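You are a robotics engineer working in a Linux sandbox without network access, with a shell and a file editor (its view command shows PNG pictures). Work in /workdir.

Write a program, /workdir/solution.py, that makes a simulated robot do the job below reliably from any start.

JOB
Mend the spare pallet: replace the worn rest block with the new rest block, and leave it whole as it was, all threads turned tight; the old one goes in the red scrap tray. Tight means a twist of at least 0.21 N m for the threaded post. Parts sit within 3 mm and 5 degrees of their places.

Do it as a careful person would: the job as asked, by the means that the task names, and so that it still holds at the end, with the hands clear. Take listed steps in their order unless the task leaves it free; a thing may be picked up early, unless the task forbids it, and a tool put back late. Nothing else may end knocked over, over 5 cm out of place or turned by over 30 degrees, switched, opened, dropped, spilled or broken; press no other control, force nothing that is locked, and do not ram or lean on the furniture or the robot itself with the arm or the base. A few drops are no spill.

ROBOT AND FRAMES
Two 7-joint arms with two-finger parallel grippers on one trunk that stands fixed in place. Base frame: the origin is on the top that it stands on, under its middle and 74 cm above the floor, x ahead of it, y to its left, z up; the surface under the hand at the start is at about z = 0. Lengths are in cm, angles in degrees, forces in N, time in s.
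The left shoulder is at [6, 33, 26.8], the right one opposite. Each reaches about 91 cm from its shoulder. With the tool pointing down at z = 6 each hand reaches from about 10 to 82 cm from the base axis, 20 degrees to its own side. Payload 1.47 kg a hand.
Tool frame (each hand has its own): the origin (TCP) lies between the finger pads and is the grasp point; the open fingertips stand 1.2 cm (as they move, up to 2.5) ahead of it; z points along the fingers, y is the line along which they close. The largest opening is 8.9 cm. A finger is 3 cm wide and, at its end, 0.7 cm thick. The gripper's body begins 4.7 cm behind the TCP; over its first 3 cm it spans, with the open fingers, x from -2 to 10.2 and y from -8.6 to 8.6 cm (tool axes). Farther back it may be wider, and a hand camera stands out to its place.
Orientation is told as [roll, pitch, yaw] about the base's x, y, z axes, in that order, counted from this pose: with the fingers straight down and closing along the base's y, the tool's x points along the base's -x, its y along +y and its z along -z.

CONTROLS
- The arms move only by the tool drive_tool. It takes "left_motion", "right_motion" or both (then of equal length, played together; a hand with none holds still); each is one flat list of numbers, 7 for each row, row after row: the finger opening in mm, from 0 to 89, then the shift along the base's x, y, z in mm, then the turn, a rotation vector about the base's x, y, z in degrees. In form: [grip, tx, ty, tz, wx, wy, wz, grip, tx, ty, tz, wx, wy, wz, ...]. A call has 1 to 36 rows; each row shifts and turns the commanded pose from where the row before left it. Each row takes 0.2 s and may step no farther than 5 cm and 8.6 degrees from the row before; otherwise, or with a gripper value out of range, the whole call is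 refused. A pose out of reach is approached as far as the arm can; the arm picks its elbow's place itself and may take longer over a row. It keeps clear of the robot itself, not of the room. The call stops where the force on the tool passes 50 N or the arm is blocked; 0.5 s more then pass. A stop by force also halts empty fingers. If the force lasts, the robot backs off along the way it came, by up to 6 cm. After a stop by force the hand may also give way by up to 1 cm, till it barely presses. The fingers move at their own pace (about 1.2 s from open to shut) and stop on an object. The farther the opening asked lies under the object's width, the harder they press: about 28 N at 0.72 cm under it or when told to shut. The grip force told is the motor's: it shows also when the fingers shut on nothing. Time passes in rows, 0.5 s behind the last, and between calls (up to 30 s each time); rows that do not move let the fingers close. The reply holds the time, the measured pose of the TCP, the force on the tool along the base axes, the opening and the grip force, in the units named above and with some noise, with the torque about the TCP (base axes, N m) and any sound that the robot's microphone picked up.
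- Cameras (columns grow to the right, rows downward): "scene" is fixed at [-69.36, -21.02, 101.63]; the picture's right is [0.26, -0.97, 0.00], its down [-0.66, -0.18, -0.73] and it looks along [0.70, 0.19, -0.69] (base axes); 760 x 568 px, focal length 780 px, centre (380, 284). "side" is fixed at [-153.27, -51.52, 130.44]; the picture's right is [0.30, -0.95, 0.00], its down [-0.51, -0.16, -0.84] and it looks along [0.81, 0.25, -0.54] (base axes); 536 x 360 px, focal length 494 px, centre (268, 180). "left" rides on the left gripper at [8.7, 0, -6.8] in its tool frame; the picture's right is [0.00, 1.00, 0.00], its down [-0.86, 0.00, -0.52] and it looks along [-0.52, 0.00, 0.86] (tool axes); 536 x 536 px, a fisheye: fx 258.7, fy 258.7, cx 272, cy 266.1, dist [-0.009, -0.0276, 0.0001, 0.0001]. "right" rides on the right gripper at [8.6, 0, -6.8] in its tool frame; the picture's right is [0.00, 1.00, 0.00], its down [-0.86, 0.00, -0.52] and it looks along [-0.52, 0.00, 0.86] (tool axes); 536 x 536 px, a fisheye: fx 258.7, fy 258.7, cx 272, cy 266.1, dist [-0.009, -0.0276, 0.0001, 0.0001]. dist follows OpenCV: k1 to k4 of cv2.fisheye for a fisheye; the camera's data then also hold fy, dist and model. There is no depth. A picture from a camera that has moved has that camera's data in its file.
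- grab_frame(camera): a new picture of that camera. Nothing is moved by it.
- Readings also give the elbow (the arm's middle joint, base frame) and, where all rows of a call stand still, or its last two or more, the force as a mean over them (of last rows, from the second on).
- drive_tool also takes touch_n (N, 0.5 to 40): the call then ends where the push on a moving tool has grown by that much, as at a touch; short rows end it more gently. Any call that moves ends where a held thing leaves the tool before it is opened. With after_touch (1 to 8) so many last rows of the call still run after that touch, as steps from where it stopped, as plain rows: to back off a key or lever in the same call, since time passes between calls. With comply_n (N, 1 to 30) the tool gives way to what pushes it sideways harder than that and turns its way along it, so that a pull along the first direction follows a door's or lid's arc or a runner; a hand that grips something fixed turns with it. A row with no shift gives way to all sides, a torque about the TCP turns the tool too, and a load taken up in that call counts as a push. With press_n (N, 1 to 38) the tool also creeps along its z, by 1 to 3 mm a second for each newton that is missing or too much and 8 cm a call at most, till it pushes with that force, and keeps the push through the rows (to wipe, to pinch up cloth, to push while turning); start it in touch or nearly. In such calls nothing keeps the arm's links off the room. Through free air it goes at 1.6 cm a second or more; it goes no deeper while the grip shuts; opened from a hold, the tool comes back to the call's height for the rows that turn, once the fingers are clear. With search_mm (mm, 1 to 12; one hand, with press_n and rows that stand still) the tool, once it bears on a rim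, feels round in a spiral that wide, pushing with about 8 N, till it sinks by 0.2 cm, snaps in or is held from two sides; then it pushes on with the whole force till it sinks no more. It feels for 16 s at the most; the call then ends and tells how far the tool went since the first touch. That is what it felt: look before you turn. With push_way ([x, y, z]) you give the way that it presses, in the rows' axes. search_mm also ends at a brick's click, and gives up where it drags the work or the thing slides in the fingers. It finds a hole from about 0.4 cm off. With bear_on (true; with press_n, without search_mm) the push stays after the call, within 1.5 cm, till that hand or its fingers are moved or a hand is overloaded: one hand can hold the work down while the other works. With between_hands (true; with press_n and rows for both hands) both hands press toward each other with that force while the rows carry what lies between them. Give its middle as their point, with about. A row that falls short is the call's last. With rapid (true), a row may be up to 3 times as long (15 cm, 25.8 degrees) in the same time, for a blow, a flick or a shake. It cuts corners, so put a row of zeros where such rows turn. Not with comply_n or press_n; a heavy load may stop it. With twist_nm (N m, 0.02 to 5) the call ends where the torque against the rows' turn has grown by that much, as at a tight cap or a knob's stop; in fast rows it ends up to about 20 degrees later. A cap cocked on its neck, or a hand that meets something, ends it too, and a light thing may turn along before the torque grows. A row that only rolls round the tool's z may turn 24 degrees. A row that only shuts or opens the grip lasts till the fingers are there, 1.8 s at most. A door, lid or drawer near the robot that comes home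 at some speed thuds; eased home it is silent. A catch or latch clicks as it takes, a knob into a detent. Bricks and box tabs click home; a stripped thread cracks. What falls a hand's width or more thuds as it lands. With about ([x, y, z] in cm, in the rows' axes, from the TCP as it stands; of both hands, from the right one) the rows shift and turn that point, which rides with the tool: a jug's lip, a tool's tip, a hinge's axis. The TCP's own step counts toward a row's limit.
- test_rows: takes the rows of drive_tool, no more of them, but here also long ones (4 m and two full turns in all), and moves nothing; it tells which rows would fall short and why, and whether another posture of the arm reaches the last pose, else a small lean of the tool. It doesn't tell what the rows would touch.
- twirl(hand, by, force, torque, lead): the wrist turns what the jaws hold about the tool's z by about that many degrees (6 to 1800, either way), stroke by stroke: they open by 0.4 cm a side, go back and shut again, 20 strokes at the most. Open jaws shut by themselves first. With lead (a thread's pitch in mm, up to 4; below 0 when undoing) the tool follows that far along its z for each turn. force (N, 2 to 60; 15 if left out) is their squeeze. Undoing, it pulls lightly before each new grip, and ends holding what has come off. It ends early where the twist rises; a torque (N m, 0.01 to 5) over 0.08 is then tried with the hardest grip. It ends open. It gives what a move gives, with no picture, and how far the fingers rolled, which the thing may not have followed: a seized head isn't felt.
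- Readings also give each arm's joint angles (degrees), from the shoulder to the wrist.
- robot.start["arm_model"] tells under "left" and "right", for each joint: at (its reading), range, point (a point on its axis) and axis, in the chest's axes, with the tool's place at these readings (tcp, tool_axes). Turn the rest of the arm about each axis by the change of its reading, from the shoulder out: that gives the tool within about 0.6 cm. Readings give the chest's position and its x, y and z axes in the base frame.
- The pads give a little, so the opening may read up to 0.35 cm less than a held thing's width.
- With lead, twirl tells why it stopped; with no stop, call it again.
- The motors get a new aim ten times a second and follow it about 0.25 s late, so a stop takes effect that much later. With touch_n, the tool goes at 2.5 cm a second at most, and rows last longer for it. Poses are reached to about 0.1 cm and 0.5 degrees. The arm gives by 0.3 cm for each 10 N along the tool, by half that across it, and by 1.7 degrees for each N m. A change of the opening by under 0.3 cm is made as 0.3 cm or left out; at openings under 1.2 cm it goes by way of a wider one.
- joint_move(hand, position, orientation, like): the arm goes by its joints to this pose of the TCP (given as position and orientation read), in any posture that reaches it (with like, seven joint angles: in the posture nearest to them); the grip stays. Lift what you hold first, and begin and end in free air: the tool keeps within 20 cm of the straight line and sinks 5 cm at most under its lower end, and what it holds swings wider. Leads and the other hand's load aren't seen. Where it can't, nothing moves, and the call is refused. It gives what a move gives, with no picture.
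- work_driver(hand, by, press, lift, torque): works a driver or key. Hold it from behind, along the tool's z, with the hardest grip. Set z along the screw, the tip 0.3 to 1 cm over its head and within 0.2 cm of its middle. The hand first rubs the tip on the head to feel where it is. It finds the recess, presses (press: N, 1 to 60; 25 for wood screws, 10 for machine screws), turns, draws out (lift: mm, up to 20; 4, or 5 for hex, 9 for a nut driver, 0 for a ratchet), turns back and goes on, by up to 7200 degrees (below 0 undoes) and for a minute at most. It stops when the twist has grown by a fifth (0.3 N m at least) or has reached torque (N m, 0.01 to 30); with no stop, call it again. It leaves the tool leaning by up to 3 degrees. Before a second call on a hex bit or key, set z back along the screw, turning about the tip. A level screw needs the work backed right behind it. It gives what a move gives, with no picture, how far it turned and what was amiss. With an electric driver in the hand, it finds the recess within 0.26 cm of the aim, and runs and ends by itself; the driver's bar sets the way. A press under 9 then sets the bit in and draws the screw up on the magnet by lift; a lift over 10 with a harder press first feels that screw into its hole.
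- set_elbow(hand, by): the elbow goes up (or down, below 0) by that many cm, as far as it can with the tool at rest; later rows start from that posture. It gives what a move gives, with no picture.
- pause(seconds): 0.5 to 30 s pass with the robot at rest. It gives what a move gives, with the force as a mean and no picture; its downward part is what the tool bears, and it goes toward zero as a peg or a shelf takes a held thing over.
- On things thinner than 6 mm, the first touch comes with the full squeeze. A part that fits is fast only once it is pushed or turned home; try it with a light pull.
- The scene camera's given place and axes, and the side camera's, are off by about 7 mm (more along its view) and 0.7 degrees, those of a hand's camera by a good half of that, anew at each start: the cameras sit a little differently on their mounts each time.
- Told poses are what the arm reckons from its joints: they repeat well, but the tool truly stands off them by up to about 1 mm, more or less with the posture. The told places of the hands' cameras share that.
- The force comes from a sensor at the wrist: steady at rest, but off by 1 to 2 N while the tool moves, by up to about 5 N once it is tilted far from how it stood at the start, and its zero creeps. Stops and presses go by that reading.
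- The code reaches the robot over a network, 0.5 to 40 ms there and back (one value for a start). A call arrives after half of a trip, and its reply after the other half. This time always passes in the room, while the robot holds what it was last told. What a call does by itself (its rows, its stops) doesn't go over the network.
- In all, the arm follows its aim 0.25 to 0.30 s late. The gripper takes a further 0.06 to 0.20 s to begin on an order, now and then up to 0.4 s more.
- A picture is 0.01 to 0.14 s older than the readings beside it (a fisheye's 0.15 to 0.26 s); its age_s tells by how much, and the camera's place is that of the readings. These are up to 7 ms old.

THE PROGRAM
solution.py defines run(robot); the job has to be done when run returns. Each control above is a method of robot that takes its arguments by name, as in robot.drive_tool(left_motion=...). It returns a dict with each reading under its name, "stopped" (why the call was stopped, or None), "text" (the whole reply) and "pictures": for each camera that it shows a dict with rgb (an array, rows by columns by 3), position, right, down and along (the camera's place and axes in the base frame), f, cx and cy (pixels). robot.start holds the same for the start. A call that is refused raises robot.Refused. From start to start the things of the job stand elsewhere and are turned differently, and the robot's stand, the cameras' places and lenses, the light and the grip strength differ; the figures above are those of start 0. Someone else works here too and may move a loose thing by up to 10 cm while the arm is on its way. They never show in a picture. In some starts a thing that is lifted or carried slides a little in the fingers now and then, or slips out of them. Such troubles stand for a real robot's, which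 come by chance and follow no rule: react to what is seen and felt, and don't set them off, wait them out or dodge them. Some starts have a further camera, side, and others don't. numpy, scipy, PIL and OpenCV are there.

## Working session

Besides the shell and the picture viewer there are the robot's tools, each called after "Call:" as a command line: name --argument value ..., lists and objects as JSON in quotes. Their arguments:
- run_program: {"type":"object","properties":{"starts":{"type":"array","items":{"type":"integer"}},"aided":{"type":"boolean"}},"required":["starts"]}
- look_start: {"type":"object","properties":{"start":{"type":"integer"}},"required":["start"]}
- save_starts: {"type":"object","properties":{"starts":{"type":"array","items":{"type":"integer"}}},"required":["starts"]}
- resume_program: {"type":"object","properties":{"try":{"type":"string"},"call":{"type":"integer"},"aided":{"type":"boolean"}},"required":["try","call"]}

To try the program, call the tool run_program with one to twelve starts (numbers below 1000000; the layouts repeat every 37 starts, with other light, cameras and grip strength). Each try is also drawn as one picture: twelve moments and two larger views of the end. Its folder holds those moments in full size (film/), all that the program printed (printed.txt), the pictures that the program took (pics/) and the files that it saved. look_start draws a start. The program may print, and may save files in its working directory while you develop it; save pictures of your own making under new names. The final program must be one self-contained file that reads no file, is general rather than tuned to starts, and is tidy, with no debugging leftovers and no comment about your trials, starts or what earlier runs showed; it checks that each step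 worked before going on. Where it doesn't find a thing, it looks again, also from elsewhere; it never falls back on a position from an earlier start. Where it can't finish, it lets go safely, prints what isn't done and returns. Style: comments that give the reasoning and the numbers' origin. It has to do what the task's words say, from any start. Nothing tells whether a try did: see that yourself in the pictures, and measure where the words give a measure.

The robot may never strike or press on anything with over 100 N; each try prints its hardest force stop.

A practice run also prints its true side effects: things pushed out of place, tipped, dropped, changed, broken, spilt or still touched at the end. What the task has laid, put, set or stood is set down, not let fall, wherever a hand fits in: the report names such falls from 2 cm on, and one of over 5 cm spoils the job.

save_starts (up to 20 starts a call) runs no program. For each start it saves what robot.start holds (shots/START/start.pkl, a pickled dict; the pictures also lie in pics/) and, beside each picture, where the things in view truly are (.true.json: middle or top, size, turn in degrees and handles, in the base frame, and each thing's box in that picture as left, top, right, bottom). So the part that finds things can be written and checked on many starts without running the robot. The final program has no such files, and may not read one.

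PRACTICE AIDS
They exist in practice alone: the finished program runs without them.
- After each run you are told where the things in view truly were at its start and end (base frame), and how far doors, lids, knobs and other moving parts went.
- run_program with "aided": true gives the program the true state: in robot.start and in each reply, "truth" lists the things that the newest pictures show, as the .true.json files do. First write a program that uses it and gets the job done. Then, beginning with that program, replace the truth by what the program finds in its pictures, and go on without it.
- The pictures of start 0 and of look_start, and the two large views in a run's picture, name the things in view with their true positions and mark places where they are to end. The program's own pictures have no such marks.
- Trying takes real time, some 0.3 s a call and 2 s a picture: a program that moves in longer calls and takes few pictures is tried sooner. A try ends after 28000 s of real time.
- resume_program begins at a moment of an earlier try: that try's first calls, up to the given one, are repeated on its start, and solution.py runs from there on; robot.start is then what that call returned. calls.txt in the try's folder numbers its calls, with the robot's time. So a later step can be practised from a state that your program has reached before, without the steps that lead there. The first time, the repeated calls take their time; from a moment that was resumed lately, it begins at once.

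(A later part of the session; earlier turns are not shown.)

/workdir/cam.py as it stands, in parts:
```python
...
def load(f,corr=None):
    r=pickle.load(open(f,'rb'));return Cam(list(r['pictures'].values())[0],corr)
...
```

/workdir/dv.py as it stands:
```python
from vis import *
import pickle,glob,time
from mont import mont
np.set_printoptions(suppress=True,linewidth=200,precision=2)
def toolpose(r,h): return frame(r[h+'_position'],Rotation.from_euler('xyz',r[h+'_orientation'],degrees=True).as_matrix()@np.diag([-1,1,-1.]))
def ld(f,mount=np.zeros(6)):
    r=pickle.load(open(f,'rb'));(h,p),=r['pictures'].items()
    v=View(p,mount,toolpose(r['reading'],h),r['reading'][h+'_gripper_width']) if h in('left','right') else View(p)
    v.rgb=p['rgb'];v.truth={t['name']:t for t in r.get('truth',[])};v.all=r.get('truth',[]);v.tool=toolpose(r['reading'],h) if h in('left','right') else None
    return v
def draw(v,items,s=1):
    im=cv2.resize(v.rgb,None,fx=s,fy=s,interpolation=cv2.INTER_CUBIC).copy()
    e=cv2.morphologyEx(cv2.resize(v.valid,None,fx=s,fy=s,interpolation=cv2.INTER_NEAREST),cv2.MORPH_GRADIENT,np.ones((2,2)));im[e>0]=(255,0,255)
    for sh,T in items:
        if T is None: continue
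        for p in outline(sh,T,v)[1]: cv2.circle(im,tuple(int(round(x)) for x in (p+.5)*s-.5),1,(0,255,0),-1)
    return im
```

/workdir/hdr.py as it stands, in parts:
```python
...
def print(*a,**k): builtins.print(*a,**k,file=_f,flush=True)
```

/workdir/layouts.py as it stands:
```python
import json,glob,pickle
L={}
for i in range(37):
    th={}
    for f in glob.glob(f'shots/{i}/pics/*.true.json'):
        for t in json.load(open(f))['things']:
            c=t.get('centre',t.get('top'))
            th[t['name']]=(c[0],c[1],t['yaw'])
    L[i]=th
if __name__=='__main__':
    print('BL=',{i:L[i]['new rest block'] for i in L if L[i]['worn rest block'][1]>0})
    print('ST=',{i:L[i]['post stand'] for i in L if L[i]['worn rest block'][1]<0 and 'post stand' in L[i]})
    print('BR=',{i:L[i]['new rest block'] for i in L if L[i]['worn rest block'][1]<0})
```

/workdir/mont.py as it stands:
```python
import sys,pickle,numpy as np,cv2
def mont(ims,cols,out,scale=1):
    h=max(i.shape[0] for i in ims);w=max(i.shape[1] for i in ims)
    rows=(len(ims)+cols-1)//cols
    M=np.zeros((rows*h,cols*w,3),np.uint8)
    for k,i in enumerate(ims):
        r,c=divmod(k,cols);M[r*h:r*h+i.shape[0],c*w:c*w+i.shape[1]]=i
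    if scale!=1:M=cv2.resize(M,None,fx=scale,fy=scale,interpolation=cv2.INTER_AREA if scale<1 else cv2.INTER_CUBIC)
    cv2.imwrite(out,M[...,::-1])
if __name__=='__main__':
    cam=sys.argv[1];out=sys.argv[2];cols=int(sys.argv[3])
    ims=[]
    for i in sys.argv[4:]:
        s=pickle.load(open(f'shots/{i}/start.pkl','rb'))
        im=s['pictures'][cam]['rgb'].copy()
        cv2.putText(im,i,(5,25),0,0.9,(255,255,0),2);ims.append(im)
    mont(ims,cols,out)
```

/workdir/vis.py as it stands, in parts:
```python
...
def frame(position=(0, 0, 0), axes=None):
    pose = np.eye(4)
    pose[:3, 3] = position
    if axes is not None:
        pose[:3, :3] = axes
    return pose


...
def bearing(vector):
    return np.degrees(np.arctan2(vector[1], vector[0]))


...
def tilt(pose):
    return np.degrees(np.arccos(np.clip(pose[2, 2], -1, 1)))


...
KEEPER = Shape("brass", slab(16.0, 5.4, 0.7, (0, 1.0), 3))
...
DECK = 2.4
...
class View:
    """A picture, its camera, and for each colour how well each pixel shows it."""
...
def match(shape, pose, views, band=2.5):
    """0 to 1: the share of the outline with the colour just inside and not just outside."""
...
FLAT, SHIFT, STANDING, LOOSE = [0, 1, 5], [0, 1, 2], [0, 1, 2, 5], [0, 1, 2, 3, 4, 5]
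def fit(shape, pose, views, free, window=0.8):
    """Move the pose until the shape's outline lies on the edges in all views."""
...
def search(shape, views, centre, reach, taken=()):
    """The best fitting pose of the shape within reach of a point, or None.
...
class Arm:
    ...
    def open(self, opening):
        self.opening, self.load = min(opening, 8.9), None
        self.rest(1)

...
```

Call:
run_program --starts '[4,6,12,14,15,23,34,7,8,10,0,1]' --aided true

```text
start 4: the program ran to its end; ended at 710 s after 451 calls; force stops 0; side effects: none; picture: runs/020_start4/film.png
truly, at the start (base frame, cm): new rest block middle [9.6, 21.2, 3.3], turned -133.0 degrees; keeper plate middle [27.0, 22.5, 4.1], turned -135.0 degrees; threaded post middle [31.3, 26.7, 11.5], turned -135.0 degrees; threaded post middle [22.8, 18.2, 11.5], turned -135.0 degrees; worn rest block middle [27.0, 22.5, 5.7], turned -135.0 degrees; red scrap tray top [13.0, -11.8, 0.4], turned -165.0 degrees; post stand middle [45.6, 42.4, 1.5], turned -109.0 degrees; scrap tray middle [13.0, -11.8, 2.5], turned -165.0 degrees
truly, at the end (base frame, cm): new rest block middle [27.1, 22.5, 5.7], turned -135.0 degrees; keeper plate middle [27.0, 22.5, 4.1], turned -136.0 degrees; threaded post middle [31.3, 26.8, 11.4], turned 91.0 degrees; threaded post middle [22.8, 18.3, 11.4], turned 77.0 degrees; worn rest block middle [13.2, -11.5, 3.7], turned 135.0 degrees; red scrap tray top [13.0, -11.8, 0.4], turned -165.0 degrees; spare pallet middle [30.8, 18.8, 3.0], turned -135.0 degrees; leaflet middle [55.4, 5.9, 13.3], turned -130.0 degrees; post stand middle [45.6, 42.4, 1.5], turned -109.0 degrees
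The pallet is mended.

start 6: the program ran to its end; ended at 4 s after 2 calls; force stops 1, the hardest at 50 N; side effects: none; picture: runs/020_start6/film.png
truly, at the start (base frame, cm): new rest block middle [11.6, 20.7, 3.3], turned 130.0 degrees; keeper plate middle [27.0, 22.5, 4.1], turned -135.0 degrees; threaded post middle [31.3, 26.7, 11.5], turned -135.0 degrees; threaded post middle [22.8, 18.2, 11.5], turned -135.0 degrees; worn rest block middle [27.0, 22.5, 5.7], turned -135.0 degrees; red scrap tray top [12.9, -8.7, 0.4], turned -153.0 degrees; leaflet middle [51.5, 2.2, 13.3], turned -121.0 degrees; post stand middle [49.7, 37.5, 1.5], turned -163.0 degrees; spare pallet middle [30.7, 18.8, 3.0], turned -135.0 degrees
truly, at the end (base frame, cm): new rest block middle [11.6, 20.7, 3.3], turned 130.0 degrees; keeper plate middle [27.0, 22.5, 4.1], turned -135.0 degrees; threaded post middle [31.3, 26.7, 11.5], turned -135.0 degrees; threaded post middle [22.8, 18.2, 11.5], turned -135.0 degrees; worn rest block middle [27.0, 22.5, 5.7], turned -135.0 degrees; red scrap tray top [12.9, -8.7, 0.4], turned -153.0 degrees; leaflet middle [51.5, 2.2, 13.3], turned -121.0 degrees; post stand middle [49.7, 37.5, 1.5], turned -163.0 degrees
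Not done: find the pallet, and all after it (the arm was stopped: stopped in row 6 (right hand): the force on the tool passed its limit at 50 N (the readings are from after the stop); the commanded pose is now the measured one).

start 12: the program ran to its end; ended at 4 s after 2 calls; force stops 1, the hardest at 61 N; side effects: none; picture: runs/020_start12/film.png
truly, at the start (base frame, cm): new rest block middle [7.9, 19.1, 3.3], turned -44.0 degrees; keeper plate middle [27.0, 29.6, 4.1], turned -135.0 degrees; threaded post middle [31.3, 33.8, 11.5], turned -135.0 degrees; threaded post middle [22.8, 25.3, 11.5], turned -135.0 degrees; worn rest block middle [27.0, 29.6, 5.7], turned -135.0 degrees; red scrap tray top [15.9, 5.1, 0.4], turned -127.0 degrees; post stand middle [40.2, 51.0, 1.5], turned -122.0 degrees; spare pallet middle [30.7, 25.8, 3.0], turned -135.0 degrees; leaflet middle [52.9, 14.1, 13.3], turned -144.0 degrees
truly, at the end (base frame, cm): new rest block middle [7.9, 19.1, 3.3], turned -44.0 degrees; keeper plate middle [27.0, 29.6, 4.1], turned -135.0 degrees; threaded post middle [31.3, 33.8, 11.5], turned -135.0 degrees; threaded post middle [22.8, 25.3, 11.5], turned -135.0 degrees; worn rest block middle [27.0, 29.6, 5.7], turned -135.0 degrees; red scrap tray top [15.9, 5.1, 0.4], turned -127.0 degrees; post stand middle [40.2, 51.0, 1.5], turned -122.0 degrees; spare pallet middle [30.7, 25.8, 3.0], turned -135.0 degrees
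Not done: find the pallet, and all after it (the arm was stopped: stopped in row 5 (right hand): the force on the tool passed its limit at 61 N (the readings are from after the stop); the commanded pose is now the measured one).

start 14: the program ran to its end; ended at 3 s after 1 calls; force stops 1, the hardest at 50 N; side effects: none; picture: runs/020_start14/film.png
truly, at the start (base frame, cm): new rest block middle [23.0, -41.1, 3.3], turned 41.0 degrees; keeper plate middle [27.0, -29.6, 4.1], turned -45.0 degrees; threaded post middle [22.8, -25.3, 11.5], turned -45.0 degrees; threaded post middle [31.3, -33.8, 11.5], turned -45.0 degrees; worn rest block middle [27.0, -29.6, 5.7], turned -45.0 degrees; red scrap tray top [56.2, -45.8, 0.4], turned -77.0 degrees; leaflet middle [45.3, 1.0, 13.3], turned -25.0 degrees; spare pallet middle [30.7, -25.8, 3.0], turned -45.0 degrees; scrap tray middle [56.2, -45.8, 2.5], turned -77.0 degrees; post stand middle [8.5, -13.7, 1.5], turned -80.0 degrees
truly, at the end (base frame, cm): new rest block middle [23.0, -41.1, 3.3], turned 41.0 degrees; keeper plate middle [27.0, -29.6, 4.1], turned -45.0 degrees; threaded post middle [22.8, -25.3, 11.5], turned -45.0 degrees; threaded post middle [31.3, -33.8, 11.5], turned -45.0 degrees; worn rest block middle [27.0, -29.6, 5.7], turned -45.0 degrees; red scrap tray top [56.2, -45.8, 0.4], turned -77.0 degrees; spare pallet middle [30.7, -25.8, 3.0], turned -45.0 degrees; scrap tray middle [56.2, -45.8, 2.5], turned -77.0 degrees; leaflet middle [45.3, 1.0, 13.3], turned -25.0 degrees
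Not done: find the pallet, and all after it (the arm was stopped: stopped in row 14 (left hand): the force on the tool passed its limit at 50 N (the readings are from after the stop); the commanded pose is now the measured one).

start 15: the program ran to its end; ended at 246 s after 147 calls; force stops 0; side effects: none; picture: runs/020_start15/film.png
truly, at the start (base frame, cm): new rest block middle [11.0, 4.5, 3.3], turned 48.0 degrees; keeper plate middle [27.0, 22.5, 4.1], turned -135.0 degrees; threaded post middle [31.3, 26.7, 11.5], turned -135.0 degrees; threaded post middle [22.8, 18.2, 11.5], turned -135.0 degrees; worn rest block middle [27.0, 22.5, 5.7], turned -135.0 degrees; red scrap tray top [14.7, -11.5, 0.4], turned -137.0 degrees; leaflet middle [51.0, -4.3, 13.3], turned -139.0 degrees; scrap tray middle [14.7, -11.5, 2.5], turned -137.0 degrees
truly, at the end (base frame, cm): new rest block middle [11.0, 4.5, 3.3], turned 48.0 degrees; keeper plate middle [27.0, 22.6, 4.1], turned -135.0 degrees; threaded post middle [41.9, 39.7, 6.9], turned -66.0 degrees; threaded post middle [34.8, -0.5, 6.9], turned -121.0 degrees; worn rest block middle [27.0, 22.5, 5.7], turned -135.0 degrees; red scrap tray top [14.7, -11.5, 0.4], turned -137.0 degrees; spare pallet middle [30.7, 18.8, 3.0], turned -135.0 degrees; post stand middle [53.3, 30.6, 1.5], turned -119.0 degrees; leaflet middle [51.0, -4.3, 13.3], turned -139.0 degrees; scrap tray middle [14.7, -11.5, 2.5], turned -137.0 degrees
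Trouble to take the keeper plate off: it slipped out of the fingers
Trouble to take the keeper plate off: the hand cannot get at it
Trouble to take the keeper plate off: the hand cannot get at it
Trouble to take the keeper plate off: the hand cannot get at it
Trouble to take the keeper plate off: the hand cannot get at it
Trouble to take the keeper plate off: the hand cannot get at it
Trouble to take the keeper plate off: the hand cannot get at it
Not done: take the keeper plate off, and all after it (take the keeper plate off: the hand cannot get at it).

start 23: the program ran to its end; ended at 290 s after 409 calls; force stops 0; side effects: none; picture: runs/020_start23/film.png
truly, at the start (base frame, cm): new rest block middle [3.9, 17.4, 3.3], turned 94.0 degrees; keeper plate middle [19.9, 15.4, 4.1], turned -135.0 degrees; threaded post middle [24.2, 19.7, 11.5], turned -135.0 degrees; threaded post middle [15.7, 11.2, 11.5], turned -135.0 degrees; worn rest block middle [19.9, 15.4, 5.7], turned -135.0 degrees; red scrap tray top [7.4, -14.5, 0.4], turned -138.0 degrees; leaflet middle [48.8, -13.0, 13.3], turned -128.0 degrees; spare pallet middle [23.7, 11.7, 3.0], turned -135.0 degrees; post stand middle [38.0, 32.7, 1.5], turned -119.0 degrees
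truly, at the end (base frame, cm): new rest block middle [3.9, 17.4, 3.3], turned 94.0 degrees; keeper plate middle [26.9, 45.2, 0.5], turned 30.0 degrees; threaded post middle [45.0, 9.3, 6.9], turned -89.0 degrees; threaded post middle [24.9, -10.8, 6.9], turned -120.0 degrees; worn rest block middle [7.7, -14.5, 3.7], turned -168.0 degrees; red scrap tray top [7.4, -14.5, 0.4], turned -138.0 degrees; scrap tray middle [7.4, -14.5, 2.5], turned -138.0 degrees; spare pallet middle [23.7, 11.7, 3.0], turned -135.0 degrees; leaflet middle [48.8, -13.0, 13.3], turned -128.0 degrees
Trouble to put the new block on: the hand cannot get at it
Trouble to put the new block on: the hand cannot get at it
Trouble to put the new block on: the hand cannot get at it
Trouble to put the new block on: the hand cannot get at it
Trouble to put the new block on: the hand cannot get at it
Trouble to put the new block on: the hand cannot get at it
Trouble to put the new block on: the hand cannot get at it
Not done: put the new block on, and all after it (put the new block on: the hand cannot get at it).

start 34: the program ran to its end; ended at 719 s after 454 calls; force stops 0; side effects: none; picture: runs/020_start34/film.png
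truly, at the start (base frame, cm): new rest block middle [21.0, 2.9, 3.3], turned -168.0 degrees; keeper plate middle [23.2, 25.0, 4.1], turned -90.0 degrees; threaded post middle [23.2, 31.0, 11.5], turned -90.0 degrees; threaded post middle [23.2, 19.0, 11.5], turned -90.0 degrees; worn rest block middle [23.2, 25.0, 5.7], turned -90.0 degrees; red scrap tray top [50.0, 1.7, 0.4], turned -60.0 degrees; leaflet middle [51.5, 37.2, 13.3], turned -96.0 degrees; scrap tray middle [50.0, 1.7, 2.5], turned -60.0 degrees; spare pallet middle [28.5, 25.0, 3.0], turned -90.0 degrees; post stand middle [18.5, 46.8, 1.5], turned -83.0 degrees
truly, at the end (base frame, cm): new rest block middle [23.2, 25.0, 5.7], turned -90.0 degrees; keeper plate middle [23.2, 25.0, 4.1], turned -90.0 degrees; threaded post middle [23.2, 30.9, 11.4], turned 107.0 degrees; threaded post middle [23.2, 18.9, 11.4], turned 30.0 degrees; worn rest block middle [50.0, 1.7, 3.7], turned -60.0 degrees; red scrap tray top [50.0, 1.7, 0.4], turned -60.0 degrees; spare pallet middle [28.5, 24.9, 3.0], turned -90.0 degrees; leaflet middle [51.5, 37.2, 13.3], turned -96.0 degrees; post stand middle [18.5, 46.8, 1.5], turned -83.0 degrees
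The pallet is mended.

start 7: the program ran to its end; ended at 4 s after 1 calls; force stops 1, the hardest at 57 N; side effects: none; picture: runs/020_start7/film.png
truly, at the start (base frame, cm): new rest block middle [27.2, -50.9, 3.3], turned 143.0 degrees; keeper plate middle [27.0, -29.6, 4.1], turned -45.0 degrees; threaded post middle [22.8, -25.3, 11.5], turned -45.0 degrees; threaded post middle [31.3, -33.8, 11.5], turned -45.0 degrees; worn rest block middle [27.0, -29.6, 5.7], turned -45.0 degrees; red scrap tray top [51.7, -44.5, 0.4], turned -11.0 degrees; leaflet middle [49.0, -3.8, 13.3], turned -49.0 degrees; spare pallet middle [30.7, -25.8, 3.0], turned -45.0 degrees; scrap tray middle [51.7, -44.5, 2.5], turned -11.0 degrees; post stand middle [13.7, -12.9, 1.5], turned -42.0 degrees
truly, at the end (base frame, cm): new rest block middle [27.2, -50.9, 3.3], turned 143.0 degrees; keeper plate middle [27.0, -29.6, 4.1], turned -45.0 degrees; threaded post middle [22.8, -25.3, 11.5], turned -45.0 degrees; threaded post middle [31.3, -33.8, 11.5], turned -45.0 degrees; worn rest block middle [27.0, -29.6, 5.7], turned -45.0 degrees; red scrap tray top [51.7, -44.5, 0.4], turned -11.0 degrees; scrap tray middle [51.7, -44.5, 2.5], turned -11.0 degrees; spare pallet middle [30.7, -25.8, 3.0], turned -45.0 degrees
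Not done: find the pallet, and all after it (the arm was stopped: stopped in row 14 (left hand): the force on the tool passed its limit at 57 N (the readings are from after the stop); the commanded pose is now the measured one).

start 8: the program ran to its end; ended at 3 s after 1 calls; force stops 1, the hardest at 50 N; side effects: none; picture: runs/020_start8/film.png
truly, at the start (base frame, cm): new rest block middle [27.6, -50.8, 3.3], turned 81.0 degrees; keeper plate middle [27.0, -29.6, 4.1], turned -45.0 degrees; threaded post middle [22.8, -25.3, 11.5], turned -45.0 degrees; threaded post middle [31.3, -33.8, 11.5], turned -45.0 degrees; worn rest block middle [27.0, -29.6, 5.7], turned -45.0 degrees; red scrap tray top [57.8, -42.7, 0.4], turned -24.0 degrees; leaflet middle [45.4, -7.1, 13.3], turned -47.0 degrees; spare pallet middle [30.7, -25.8, 3.0], turned -45.0 degrees; scrap tray middle [57.8, -42.7, 2.5], turned -24.0 degrees; post stand middle [9.8, -12.5, 1.5], turned -62.0 degrees
truly, at the end (base frame, cm): new rest block middle [27.6, -50.8, 3.3], turned 81.0 degrees; keeper plate middle [27.0, -29.6, 4.1], turned -45.0 degrees; threaded post middle [22.8, -25.3, 11.5], turned -45.0 degrees; threaded post middle [31.3, -33.8, 11.5], turned -45.0 degrees; worn rest block middle [27.0, -29.6, 5.7], turned -45.0 degrees; red scrap tray top [57.8, -42.7, 0.4], turned -24.0 degrees; spare pallet middle [30.7, -25.8, 3.0], turned -45.0 degrees; scrap tray middle [57.8, -42.7, 2.5], turned -24.0 degrees; leaflet middle [45.4, -7.1, 13.3], turned -47.0 degrees
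Not done: find the pallet, and all after it (the arm was stopped: stopped in row 13 (left hand): the force on the tool passed its limit at 50 N (the readings are from after the stop); the commanded pose is now the measured one).

start 10: the program ran to its end; ended at 704 s after 463 calls; force stops 0; side effects: none; picture: runs/020_start10/film.png
truly, at the start (base frame, cm): new rest block middle [33.3, -47.0, 3.3], turned 52.0 degrees; keeper plate middle [27.0, -22.5, 4.1], turned -45.0 degrees; threaded post middle [22.8, -18.2, 11.5], turned -45.0 degrees; threaded post middle [31.3, -26.7, 11.5], turned -45.0 degrees; worn rest block middle [27.0, -22.5, 5.7], turned -45.0 degrees; red scrap tray top [51.5, -34.6, 0.4], turned -65.0 degrees; leaflet middle [58.7, -3.6, 13.3], turned -40.0 degrees; spare pallet middle [30.7, -18.8, 3.0], turned -45.0 degrees; scrap tray middle [51.5, -34.6, 2.5], turned -65.0 degrees
truly, at the end (base frame, cm): new rest block middle [27.0, -22.5, 5.7], turned 135.0 degrees; keeper plate middle [27.0, -22.5, 4.1], turned -45.0 degrees; threaded post middle [22.7, -18.2, 11.4], turned 154.0 degrees; threaded post middle [31.2, -26.7, 11.4], turned 118.0 degrees; worn rest block middle [51.5, -34.6, 3.7], turned -35.0 degrees; red scrap tray top [51.5, -34.6, 0.4], turned -65.0 degrees; spare pallet middle [30.7, -18.8, 3.0], turned -45.0 degrees; post stand middle [15.7, -1.2, 1.5], turned -75.0 degrees; scrap tray middle [51.5, -34.6, 2.5], turned -65.0 degrees; leaflet middle [58.7, -3.6, 13.3], turned -40.0 degrees
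Trouble to screw post 2 on: it is not where it was
The pallet is mended.

start 0: the program ran to its end; ended at 706 s after 464 calls; force stops 0; side effects: none; picture: runs/020_start0/film.png
truly, at the start (base frame, cm): new rest block middle [3.9, 13.3, 3.3], turned -126.0 degrees; keeper plate middle [27.0, 22.5, 4.1], turned -135.0 degrees; threaded post middle [31.3, 26.7, 11.5], turned -135.0 degrees; threaded post middle [22.8, 18.2, 11.5], turned -135.0 degrees; worn rest block middle [27.0, 22.5, 5.7], turned -135.0 degrees; red scrap tray top [12.1, -10.8, 0.4], turned -119.0 degrees; post stand middle [41.9, 44.0, 1.5], turned -171.0 degrees
truly, at the end (base frame, cm): new rest block middle [27.1, 22.4, 5.7], turned -135.0 degrees; keeper plate middle [27.1, 22.4, 4.1], turned -135.0 degrees; threaded post middle [31.3, 26.6, 11.4], turned 89.0 degrees; threaded post middle [22.8, 18.2, 11.4], turned 45.0 degrees; worn rest block middle [12.5, -11.0, 3.7], turned 121.0 degrees; red scrap tray top [12.1, -10.8, 0.4], turned -119.0 degrees; spare pallet middle [30.8, 18.7, 3.0], turned -135.0 degrees; leaflet middle [54.8, 3.6, 13.3], turned -122.0 degrees; post stand middle [41.9, 44.0, 1.5], turned -171.0 degrees
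The pallet is mended.

start 1: the program ran to its end; ended at 3 s after 2 calls; force stops 0; side effects: none; picture: runs/020_start1/film.png
truly, at the start (base frame, cm): new rest block middle [10.3, 16.8, 3.3], turned 101.0 degrees; keeper plate middle [27.0, 29.6, 4.1], turned -135.0 degrees; threaded post middle [31.3, 33.8, 11.5], turned -135.0 degrees; threaded post middle [22.8, 25.3, 11.5], turned -135.0 degrees; worn rest block middle [27.0, 29.6, 5.7], turned -135.0 degrees; red scrap tray top [18.4, -3.4, 0.4], turned -115.0 degrees; post stand middle [42.4, 43.8, 1.5], turned -138.0 degrees; spare pallet middle [30.7, 25.8, 3.0], turned -135.0 degrees
truly, at the end (base frame, cm): new rest block middle [10.3, 16.8, 3.3], turned 101.0 degrees; keeper plate middle [27.0, 29.6, 4.1], turned -135.0 degrees; threaded post middle [31.3, 33.8, 11.5], turned -135.0 degrees; threaded post middle [22.8, 25.3, 11.5], turned -135.0 degrees; worn rest block middle [27.0, 29.6, 5.7], turned -135.0 degrees; red scrap tray top [18.4, -3.4, 0.4], turned -115.0 degrees; post stand middle [42.4, 43.8, 1.5], turned -138.0 degrees; spare pallet middle [30.7, 25.8, 3.0], turned -135.0 degrees
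Not done: find the pallet, and all after it (the arm was stopped: stopped in row 4 (right hand): the arm was blocked; the commanded pose is now the measured one).
```

```bash
cd /workdir && for s in 6 12 1 14 7 8; do echo "== $s"; grep '#' runs/020_start$s/log.txt | cut -c1-150; done; python3 - <<'E'
import cv2,numpy as np,pickle
ims=[cv2.resize(cv2.imread(f'/workdir/runs/020_start{s}/film.png')[600:,:640],None,fx=.66,fy=.66) for s in (6,12,1,14,7,8)]
cv2.imwrite('/workdir/v/a.png',np.vstack([np.hstack(ims[:3]),np.hstack(ims[3:])]))
from layouts import L
for s in range(37):
    r=pickle.load(open(f'shots/{s}/start.pkl','rb'))
    print(s,[round(v) for v in r['left_position']],[round(v) for v in r['right_position']],round(L[s]['keeper plate'][1]),end=' | ')
E
```

```text
== 6
  #1 t2.3 n7 [29.5, 44.02, 39.95] [0.0, 0.1, -3.7] F [-0.6, -0.44, 0.01] T 0.0 w 8.87 0.0 q [-33, -40, 5, 122, 3, 97, 147] 
  #2 t4.0 n13 [48.73, -28.85, 37.41] [-2.0, -1.2, -10.8] F [-0.6, 0.7, -0.1] T -0.01 w 8.87 0.1 q [-3, -10, 8, 103, -1, 86, -163] STOP row 6 (right ha
== 12
  #1 t2.1 n6 [29.55, 44.0, 39.97] [-0.1, -0.2, 10.9] F [-0.33, -0.21, 0.38] T 0.0 w 8.88 0.1 q [-45, -41, 11, 122, 8, 98, 156] 
  #2 t3.6 n6 [29.73, -40.95, 38.91] [-5.3, -2.7, -17.3] F [0.5, -0.7, 0.5] T -0.02 w 8.88 0.1 q [40, -54, -25, 125, -27, 105, -146] STOP row 5 (right 
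== 1
  #1 t1.4 n3 [29.55, 43.98, 40.02] [0.2, -0.1, 0.5] F [-0.11, 0.17, 0.14] T 0.0 w 8.88 0.1 q [-46, -41, 12, 122, 8, 98, 145] 
  #2 t2.6 n6 [31.8, -37.36, 37.48] [-0.2, -0.2, -9.4] F [0.0, 0.1, 0.0] T -0.01 w 8.88 0.1 q [55, -56, -32, 125, -28, 105, -142] STOP row 4 (right han
== 14
  #1 t3.5 n18 [39.77, 30.93, 38.59] [2.3, -5.0, 46.3] F [0.4, 0.1, -0.6] T 0.0 w 8.88 0.0 q [25, -28, -12, 117, -11, 90, -120] STOP row 14 (left hand)
== 7
  #1 t3.5 n18 [38.82, 31.86, 38.69] [2.5, -6.1, 45.4] F [0.2, -3.8, 0.5] T 0.01 w 8.89 0.4 q [18, -30, -8, 119, -10, 90, -123] STOP row 14 (left hand)
== 8
  #1 t3.4 n17 [39.27, 31.47, 38.63] [2.1, -4.3, 46.4] F [-0.3, -0.9, 0.0] T -0.01 w 8.89 0.1 q [19, -28, -9, 117, -9, 90, -123] STOP row 13 (left hand
0 [37, 48, 36] [33, -33, 36] 22 | 1 [30, 44, 39] [33, -33, 36] 30 | 2 [36, 38, 33] [33, -33, 36] 22 | 3 [43, 45, 30] [42, -24, 30] 30 | 4 [35, 54, 35] [33, -33, 36] 22 | 5 [46, -2, 29] [36, -53, 38] -22 | 6 [39, 51, 30] [53, -21, 30] 22 | 7 [39, -4, 28] [42, -44, 37] -30 | 8 [39, -5, 31] [35, -39, 34] -30 | 9 [31, 44, 38] [33, -33, 36] 30 | 10 [46, -1, 36] [36, -49, 38] -22 | 11 [35, 54, 37] [33, -33, 36] 30 | 12 [39, 41, 32] [33, -33, 36] 30 | 13 [46, -3, 26] [39, -50, 34] -30 | 14 [39, -7, 30] [34, -39, 36] -30 | 15 [37, 55, 35] [33, -33, 36] 22 | 16 [39, -4, 32] [36, -40, 38] -30 | 17 [37, 52, 30] [33, -33, 31] 30 | 18 [42, 44, 28] [33, -33, 36] 22 | 19 [46, -2, 30] [34, -39, 34] -30 | 20 [46, -2, 33] [40, -48, 28] -30 | 21 [32, 46, 38] [33, -33, 36] 30 | 22 [36, 54, 30] [42, -24, 30] 30 | 23 [32, 49, 39] [32, 4, 37] 15 | 24 [32, -4, 39] [39, -51, 30] -30 | 25 [34, 46, 35] [33, -33, 36] 30 | 26 [43, 51, 31] [33, -33, 36] 30 | 27 [39, -3, 29] [37, -52, 33] -30 | 28 [46, -8, 28] [39, -47, 37] -30 | 29 [41, 53, 35] [33, -33, 36] 22 |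 30 [46, -8, 29] [34, -51, 39] -30 | 31 [45, 46, 36] [33, -33, 36] 26 | 32 [39, -7, 30] [41, -47, 35] -30 | 33 [36, 44, 35] [33, -33, 36] 30 | 34 [37, 52, 34] [38, 8, 34] 25 | 35 [39, -3, 30] [35, -48, 33] -30 | 36 [38, 53, 39] [33, -33, 36] 22 | 
```

View /workdir/v/a.png

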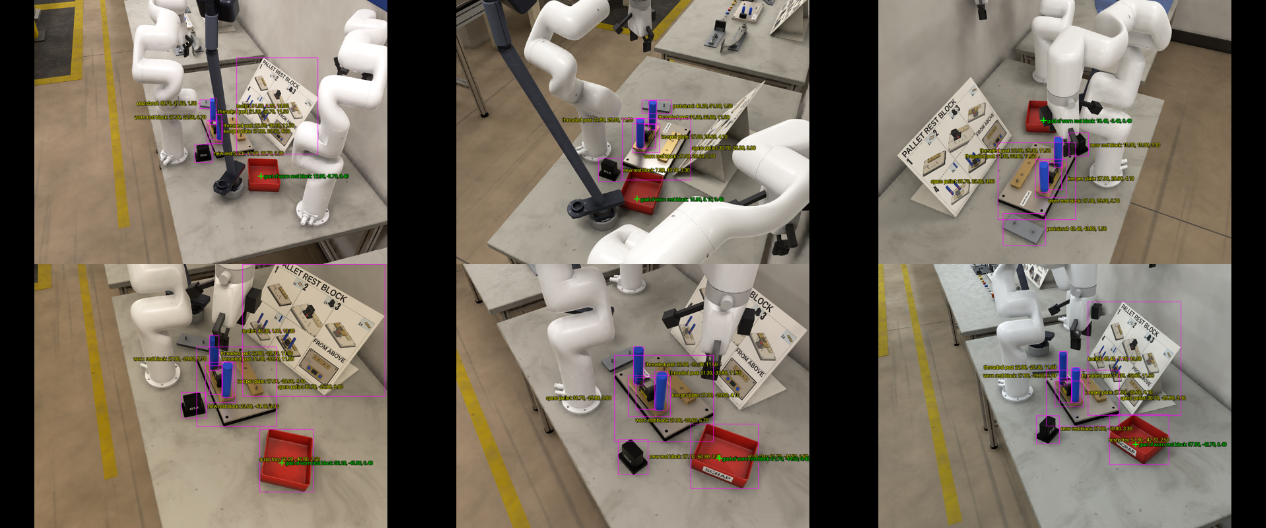

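```bash
cd /workdir && awk '/attempt take the keeper/,0' runs/020_start15/log.txt | sed -e 's/, / /g; s/  */ /g' | cut -c1-210 | head -44; echo; awk '/attempt put the new/,/let_go/' runs/020_start23/log.txt | sed -e 's/would fall short: row [0-9, ]*//' | cut -c1-170 | awk '{$1=""; print}' | uniq -c | head -30
```

```text
> attempt take the keeper plate off <keeper plate [26.94 22.64 3.6 ]y-134.5t0.0>
 #120 test_rows every row is in reach
 #121 test_rows every row is in reach
< choose <keeper plate [26.94 22.64 3.6 ]y-134.5t0.0> = (<grip w5.4 lean0 [0. 0. 2.15]> [27.94 42.64 0. ]y-150.0t0.0) 
> take <keeper plate [26.94 22.64 3.6 ]y-134.5t0.0> <grip w5.4 lean0 [0. 0. 2.15]>
 #122 t211.5 n1 [34.98 -0.44 20.86] [0.2 -0.4 163.2] F [-0.24 -0.45 -0.12] T 0.0 w 7.56 0.1 q [-28 -14 73 124 16 61 20] 
 #123 test_rows every row is in reach
 #124 t214.6 n12 [26.84 22.72 14.78] [-0.2 0.0 -134.7] F [0.23 -0.67 -0.36] T 0.0 w 7.56 0.0 q [-15 -59 41 165 37 70 40] 
 #125 picture
< fit_pallet = [26.9 22.68 2.4 ]y-134.5t0.0 
< check_pallet = None pallet [26.94 22.64 2.4 ]y-134.5t0.0 
< confirm <keeper plate [26.88 22.67 3.6 ]y-134.6t0.0> = 0.07 
 #126 t215.6 n1 [26.84 22.73 12.77] [-0.3 0.0 -134.8] F [0.2 -0.3 0.0] T 0.0 w 7.56 0.0 q [-15 -56 44 168 39 66 40] 
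 #127 t219.9 n17 touch_n=5 [26.82 22.7 5.78] [-0.2 0.0 -134.7] F [0.22 -0.27 0.01] T 0.0 w 7.56 0.1 q [-4 -34 42 174 36 39 48] 
 #128 picture
< confirm <keeper plate [26.88 22.69 3.6 ]y-134.5t0.0> = 0.01 
 #129 t221.8 n3 [26.94 22.59 5.86] [0.0 0.1 -134.8] F [1.01 -2.06 1.03] T -0.01 w 5.4 27.5 q [-4 -34 42 174 36 39 48] 
 #130 t224.7 n13 touch_n=12 [26.82 22.77 11.35] [-0.1 0.1 -134.7] F [0.0 -0.4 -0.2] T -0.01 w 4.37 0.1 q [-4 -48 35 170 31 56 48] STOP row 13 (left hand): the held thing left the tool; the commanded pose is now
!! take it slipped out of the fingers
> let_go
 #131 t226.1 n1 [26.82 22.77 11.36] [-0.1 0.1 -134.7] F [-0.04 -0.48 -0.2] T -0.01 w 7.37 0.1 q [-4 -48 35 170 31 56 48] 
 #132 t229.1 n7 touch_n=15 [26.77 22.78 17.42] [-0.1 0.1 -134.7] F [0.1 -0.3 0.2] T 0.0 w 7.37 0.1 q [-5 -55 29 164 25 70 49] 
< let_go = None 
> recover <keeper plate [26.76 22.87 9.09]y-134.4t0.1 LOST>
 #133 test_rows every row is in reach
 #134 t231.3 n8 [26.76 22.85 23.99] [0.2 0.2 -96.0] F [-0.34 -0.31 0.4] T -0.01 w 7.37 0.1 q [-16 -61 30 153 26 84 81] 
 #135 picture
 #136 test_rows every row is in reach
 #137 t235.4 n16 [26.77 22.86 23.97] [0.1 -0.1 154.0] F [0.11 -0.48 0.13] T -0.01 w 7.37 0.0 q [15 -52 8 155 7 77 -8] 
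 #138 picture
 #139 test_rows every row is in reach
 #140 t239.4 n16 [26.76 22.83 24.03] [0.0 -0.2 44.0] F [0.08 -0.47 -0.01] T 0.0 w 7.37 0.0 q [45 -53 -14 155 -12 78 -97] 
 #141 picture
< fit_pallet = [26.92 22.68 2.4 ]y-134.4t0.0 
< check_pallet = None pallet [26.94 22.64 2.4 ]y-134.5t0.0 
< search = [34.22 15.86 3.26]y40.1t24.3 
< recover <keeper plate [34.22 15.86 3.26]y40.1t24.3> = None cpu1.2
!! choose the hand cannot get at it
> let_go
 #142 t241.6 n1 [26.76 22.84 24.02] [0.0 -0.2 44.0] F [0.07 -0.43 0.05] T 0.0 w 8.88 0.1 q [45 -53 -14 155 -12 78 -97] 
< let_go = None 
!! choose the hand cannot get at it
> let_go
 #143 t242.4 n1 [26.76 22.83 24.02] [0.0 -0.2 44.0] F [0.12 -0.45 0.04] T 0.0 w 8.88 0.0 q [45 -53 -14 155 -12 78 -97] 

      1  attempt put the new block on <new block [ 3.99 17.14 0. ]y94.7t0.0>
      2  test_rows left hand (row 1: the arm would meet the other arm; short by 1.6 cm and 0.0 degrees; another posture of the arm reaches the last pose)
      1  test_rows left hand (row 1: the arm would meet the other arm; short by 1.6 cm and 0.0 degrees; another posture of the arm reache
      3  test_rows left hand (row 1: the arm would meet the other arm; short by 1.6 cm and 0.0 degrees; another posture of the arm reaches the last pose)
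      2  test_rows left hand (row 1: the arm would meet the other arm; short by 1.6 cm and 0.0 degrees; another posture of the ar
      2  test_rows left hand (row 1: the arm would meet the other arm; short by 1.6 cm and 0.0 degrees; another posture of the arm reaches the last pose)
      1  test_rows left hand (row 1: the arm would meet the other arm; short by 1.6 cm and 0.0 degrees; another posture of the arm reaches the
      1  test_rows left hand (row 1: the arm would meet the other arm; short by 1.6 cm and 0.0 degrees; another posture of the arm reaches the last pose)
      1  test_rows left hand (row 1: the arm would meet the other arm; short by 1.6 cm and 0.0 degrees; another posture of the arm reach
      2  test_rows left hand (row 1: the arm would meet the other arm; short by 1.6 cm and 0.0 degrees; another posture of the ar
     12  test_rows left hand (row 1: the arm would meet the other arm; short by 1.6 cm and 0.0 degrees; another posture of the arm reaches the last pose)
      1  test_rows left hand (row 1: the arm would meet the other arm; short by 1.6 cm and 0.
      1  test_rows left hand (row 1: the arm would meet the other arm; short by 1.6 cm and 0.0 degrees; another posture of t
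      1  test_rows left hand (row 1: the arm would meet the other arm; short by 1.6 cm and 0.0 degrees; another posture o
      3  test_rows left hand (row 1: the arm would meet the other arm; short by 1.6 cm and 0.0 degrees; another posture of the arm reaches the last pose)
      1  choose the hand cannot get at it
      1  let_go
      1  attempt put the new block on: the hand cannot get at it
```

View /workdir/runs/020_start23/film.png

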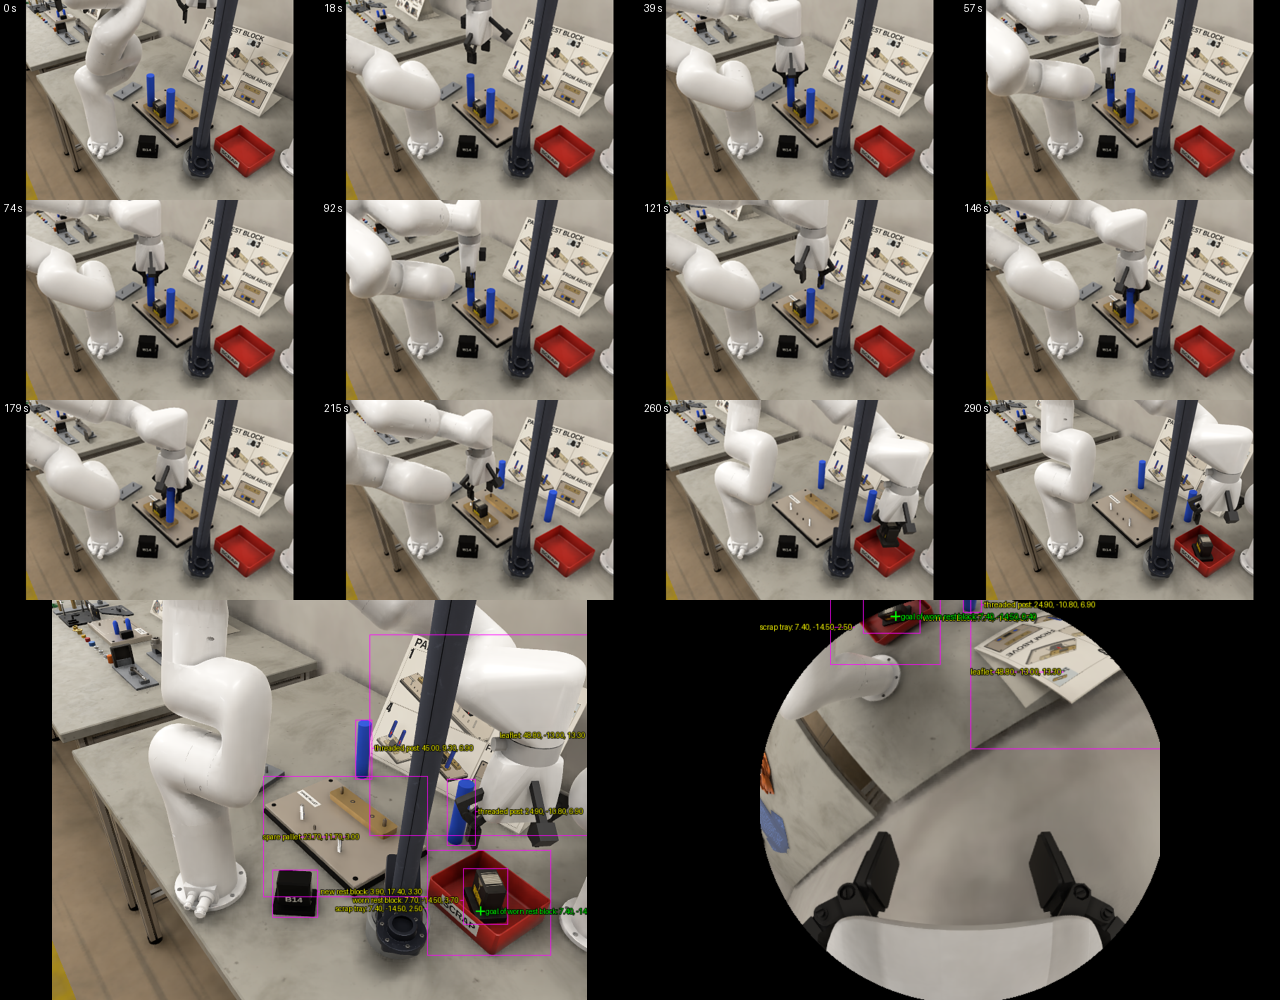

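```bash
cd /workdir && cat >> dv.py <<'E'
def lp(run,n):
    d=pickle.load(open(f'runs/{run}/p{n:03d}.pkl','rb'));p=d['p'];p['rgb']=cv2.imdecode(p['rgb'],1)
    v=View(p,d['mount'],d['tool'],d['w']);v.rgb=p['rgb'];v.tool=d['tool'];v.all=d['truth'] or [];v.truth={t['name']:t for t in v.all};v.pallet=d['pallet'];v.parts=d['parts'];return v
def F(T): return None if T is None else f"{T[:3,3]}y{bearing(T[:3,0]):.1f}t{tilt(T):.1f}"
E
cat > t8.py <<'E'
from dv import *
vs=[lp('020_start15',n) for n in (135,138,141)]
P=vs[0].pallet; H=P@frame([0,0,1.2])
print(match(KEEPER,H,vs),[match(KEEPER,H,[v]) for v in vs])
f=fit(KEEPER,H,vs,LOOSE,1.6);print(F(f),match(KEEPER,f,vs))
s=search(KEEPER,vs,P[:3,3],20,[(P@frame([0,11,-DECK]),(17.5,4.6,DECK+1.2))]);print(F(s),match(KEEPER,s,vs))
mont([draw(v,[(KEEPER,H),(KEEPER,s)]) for v in vs]+[np.dstack([(v.shows['brass']*255).astype(np.uint8)]*3) for v in vs],3,'v/a.png',0.8)
E
python3 t8.py
```

```text
0.7308168 [np.float32(0.85052925), np.float32(0.5041205), np.float32(0.8378005)]
[26.94 22.74  3.59]y-135.0t2.1 0.7280698
[34.23 15.86  3.26]y40.0t24.4 0.5877847
```

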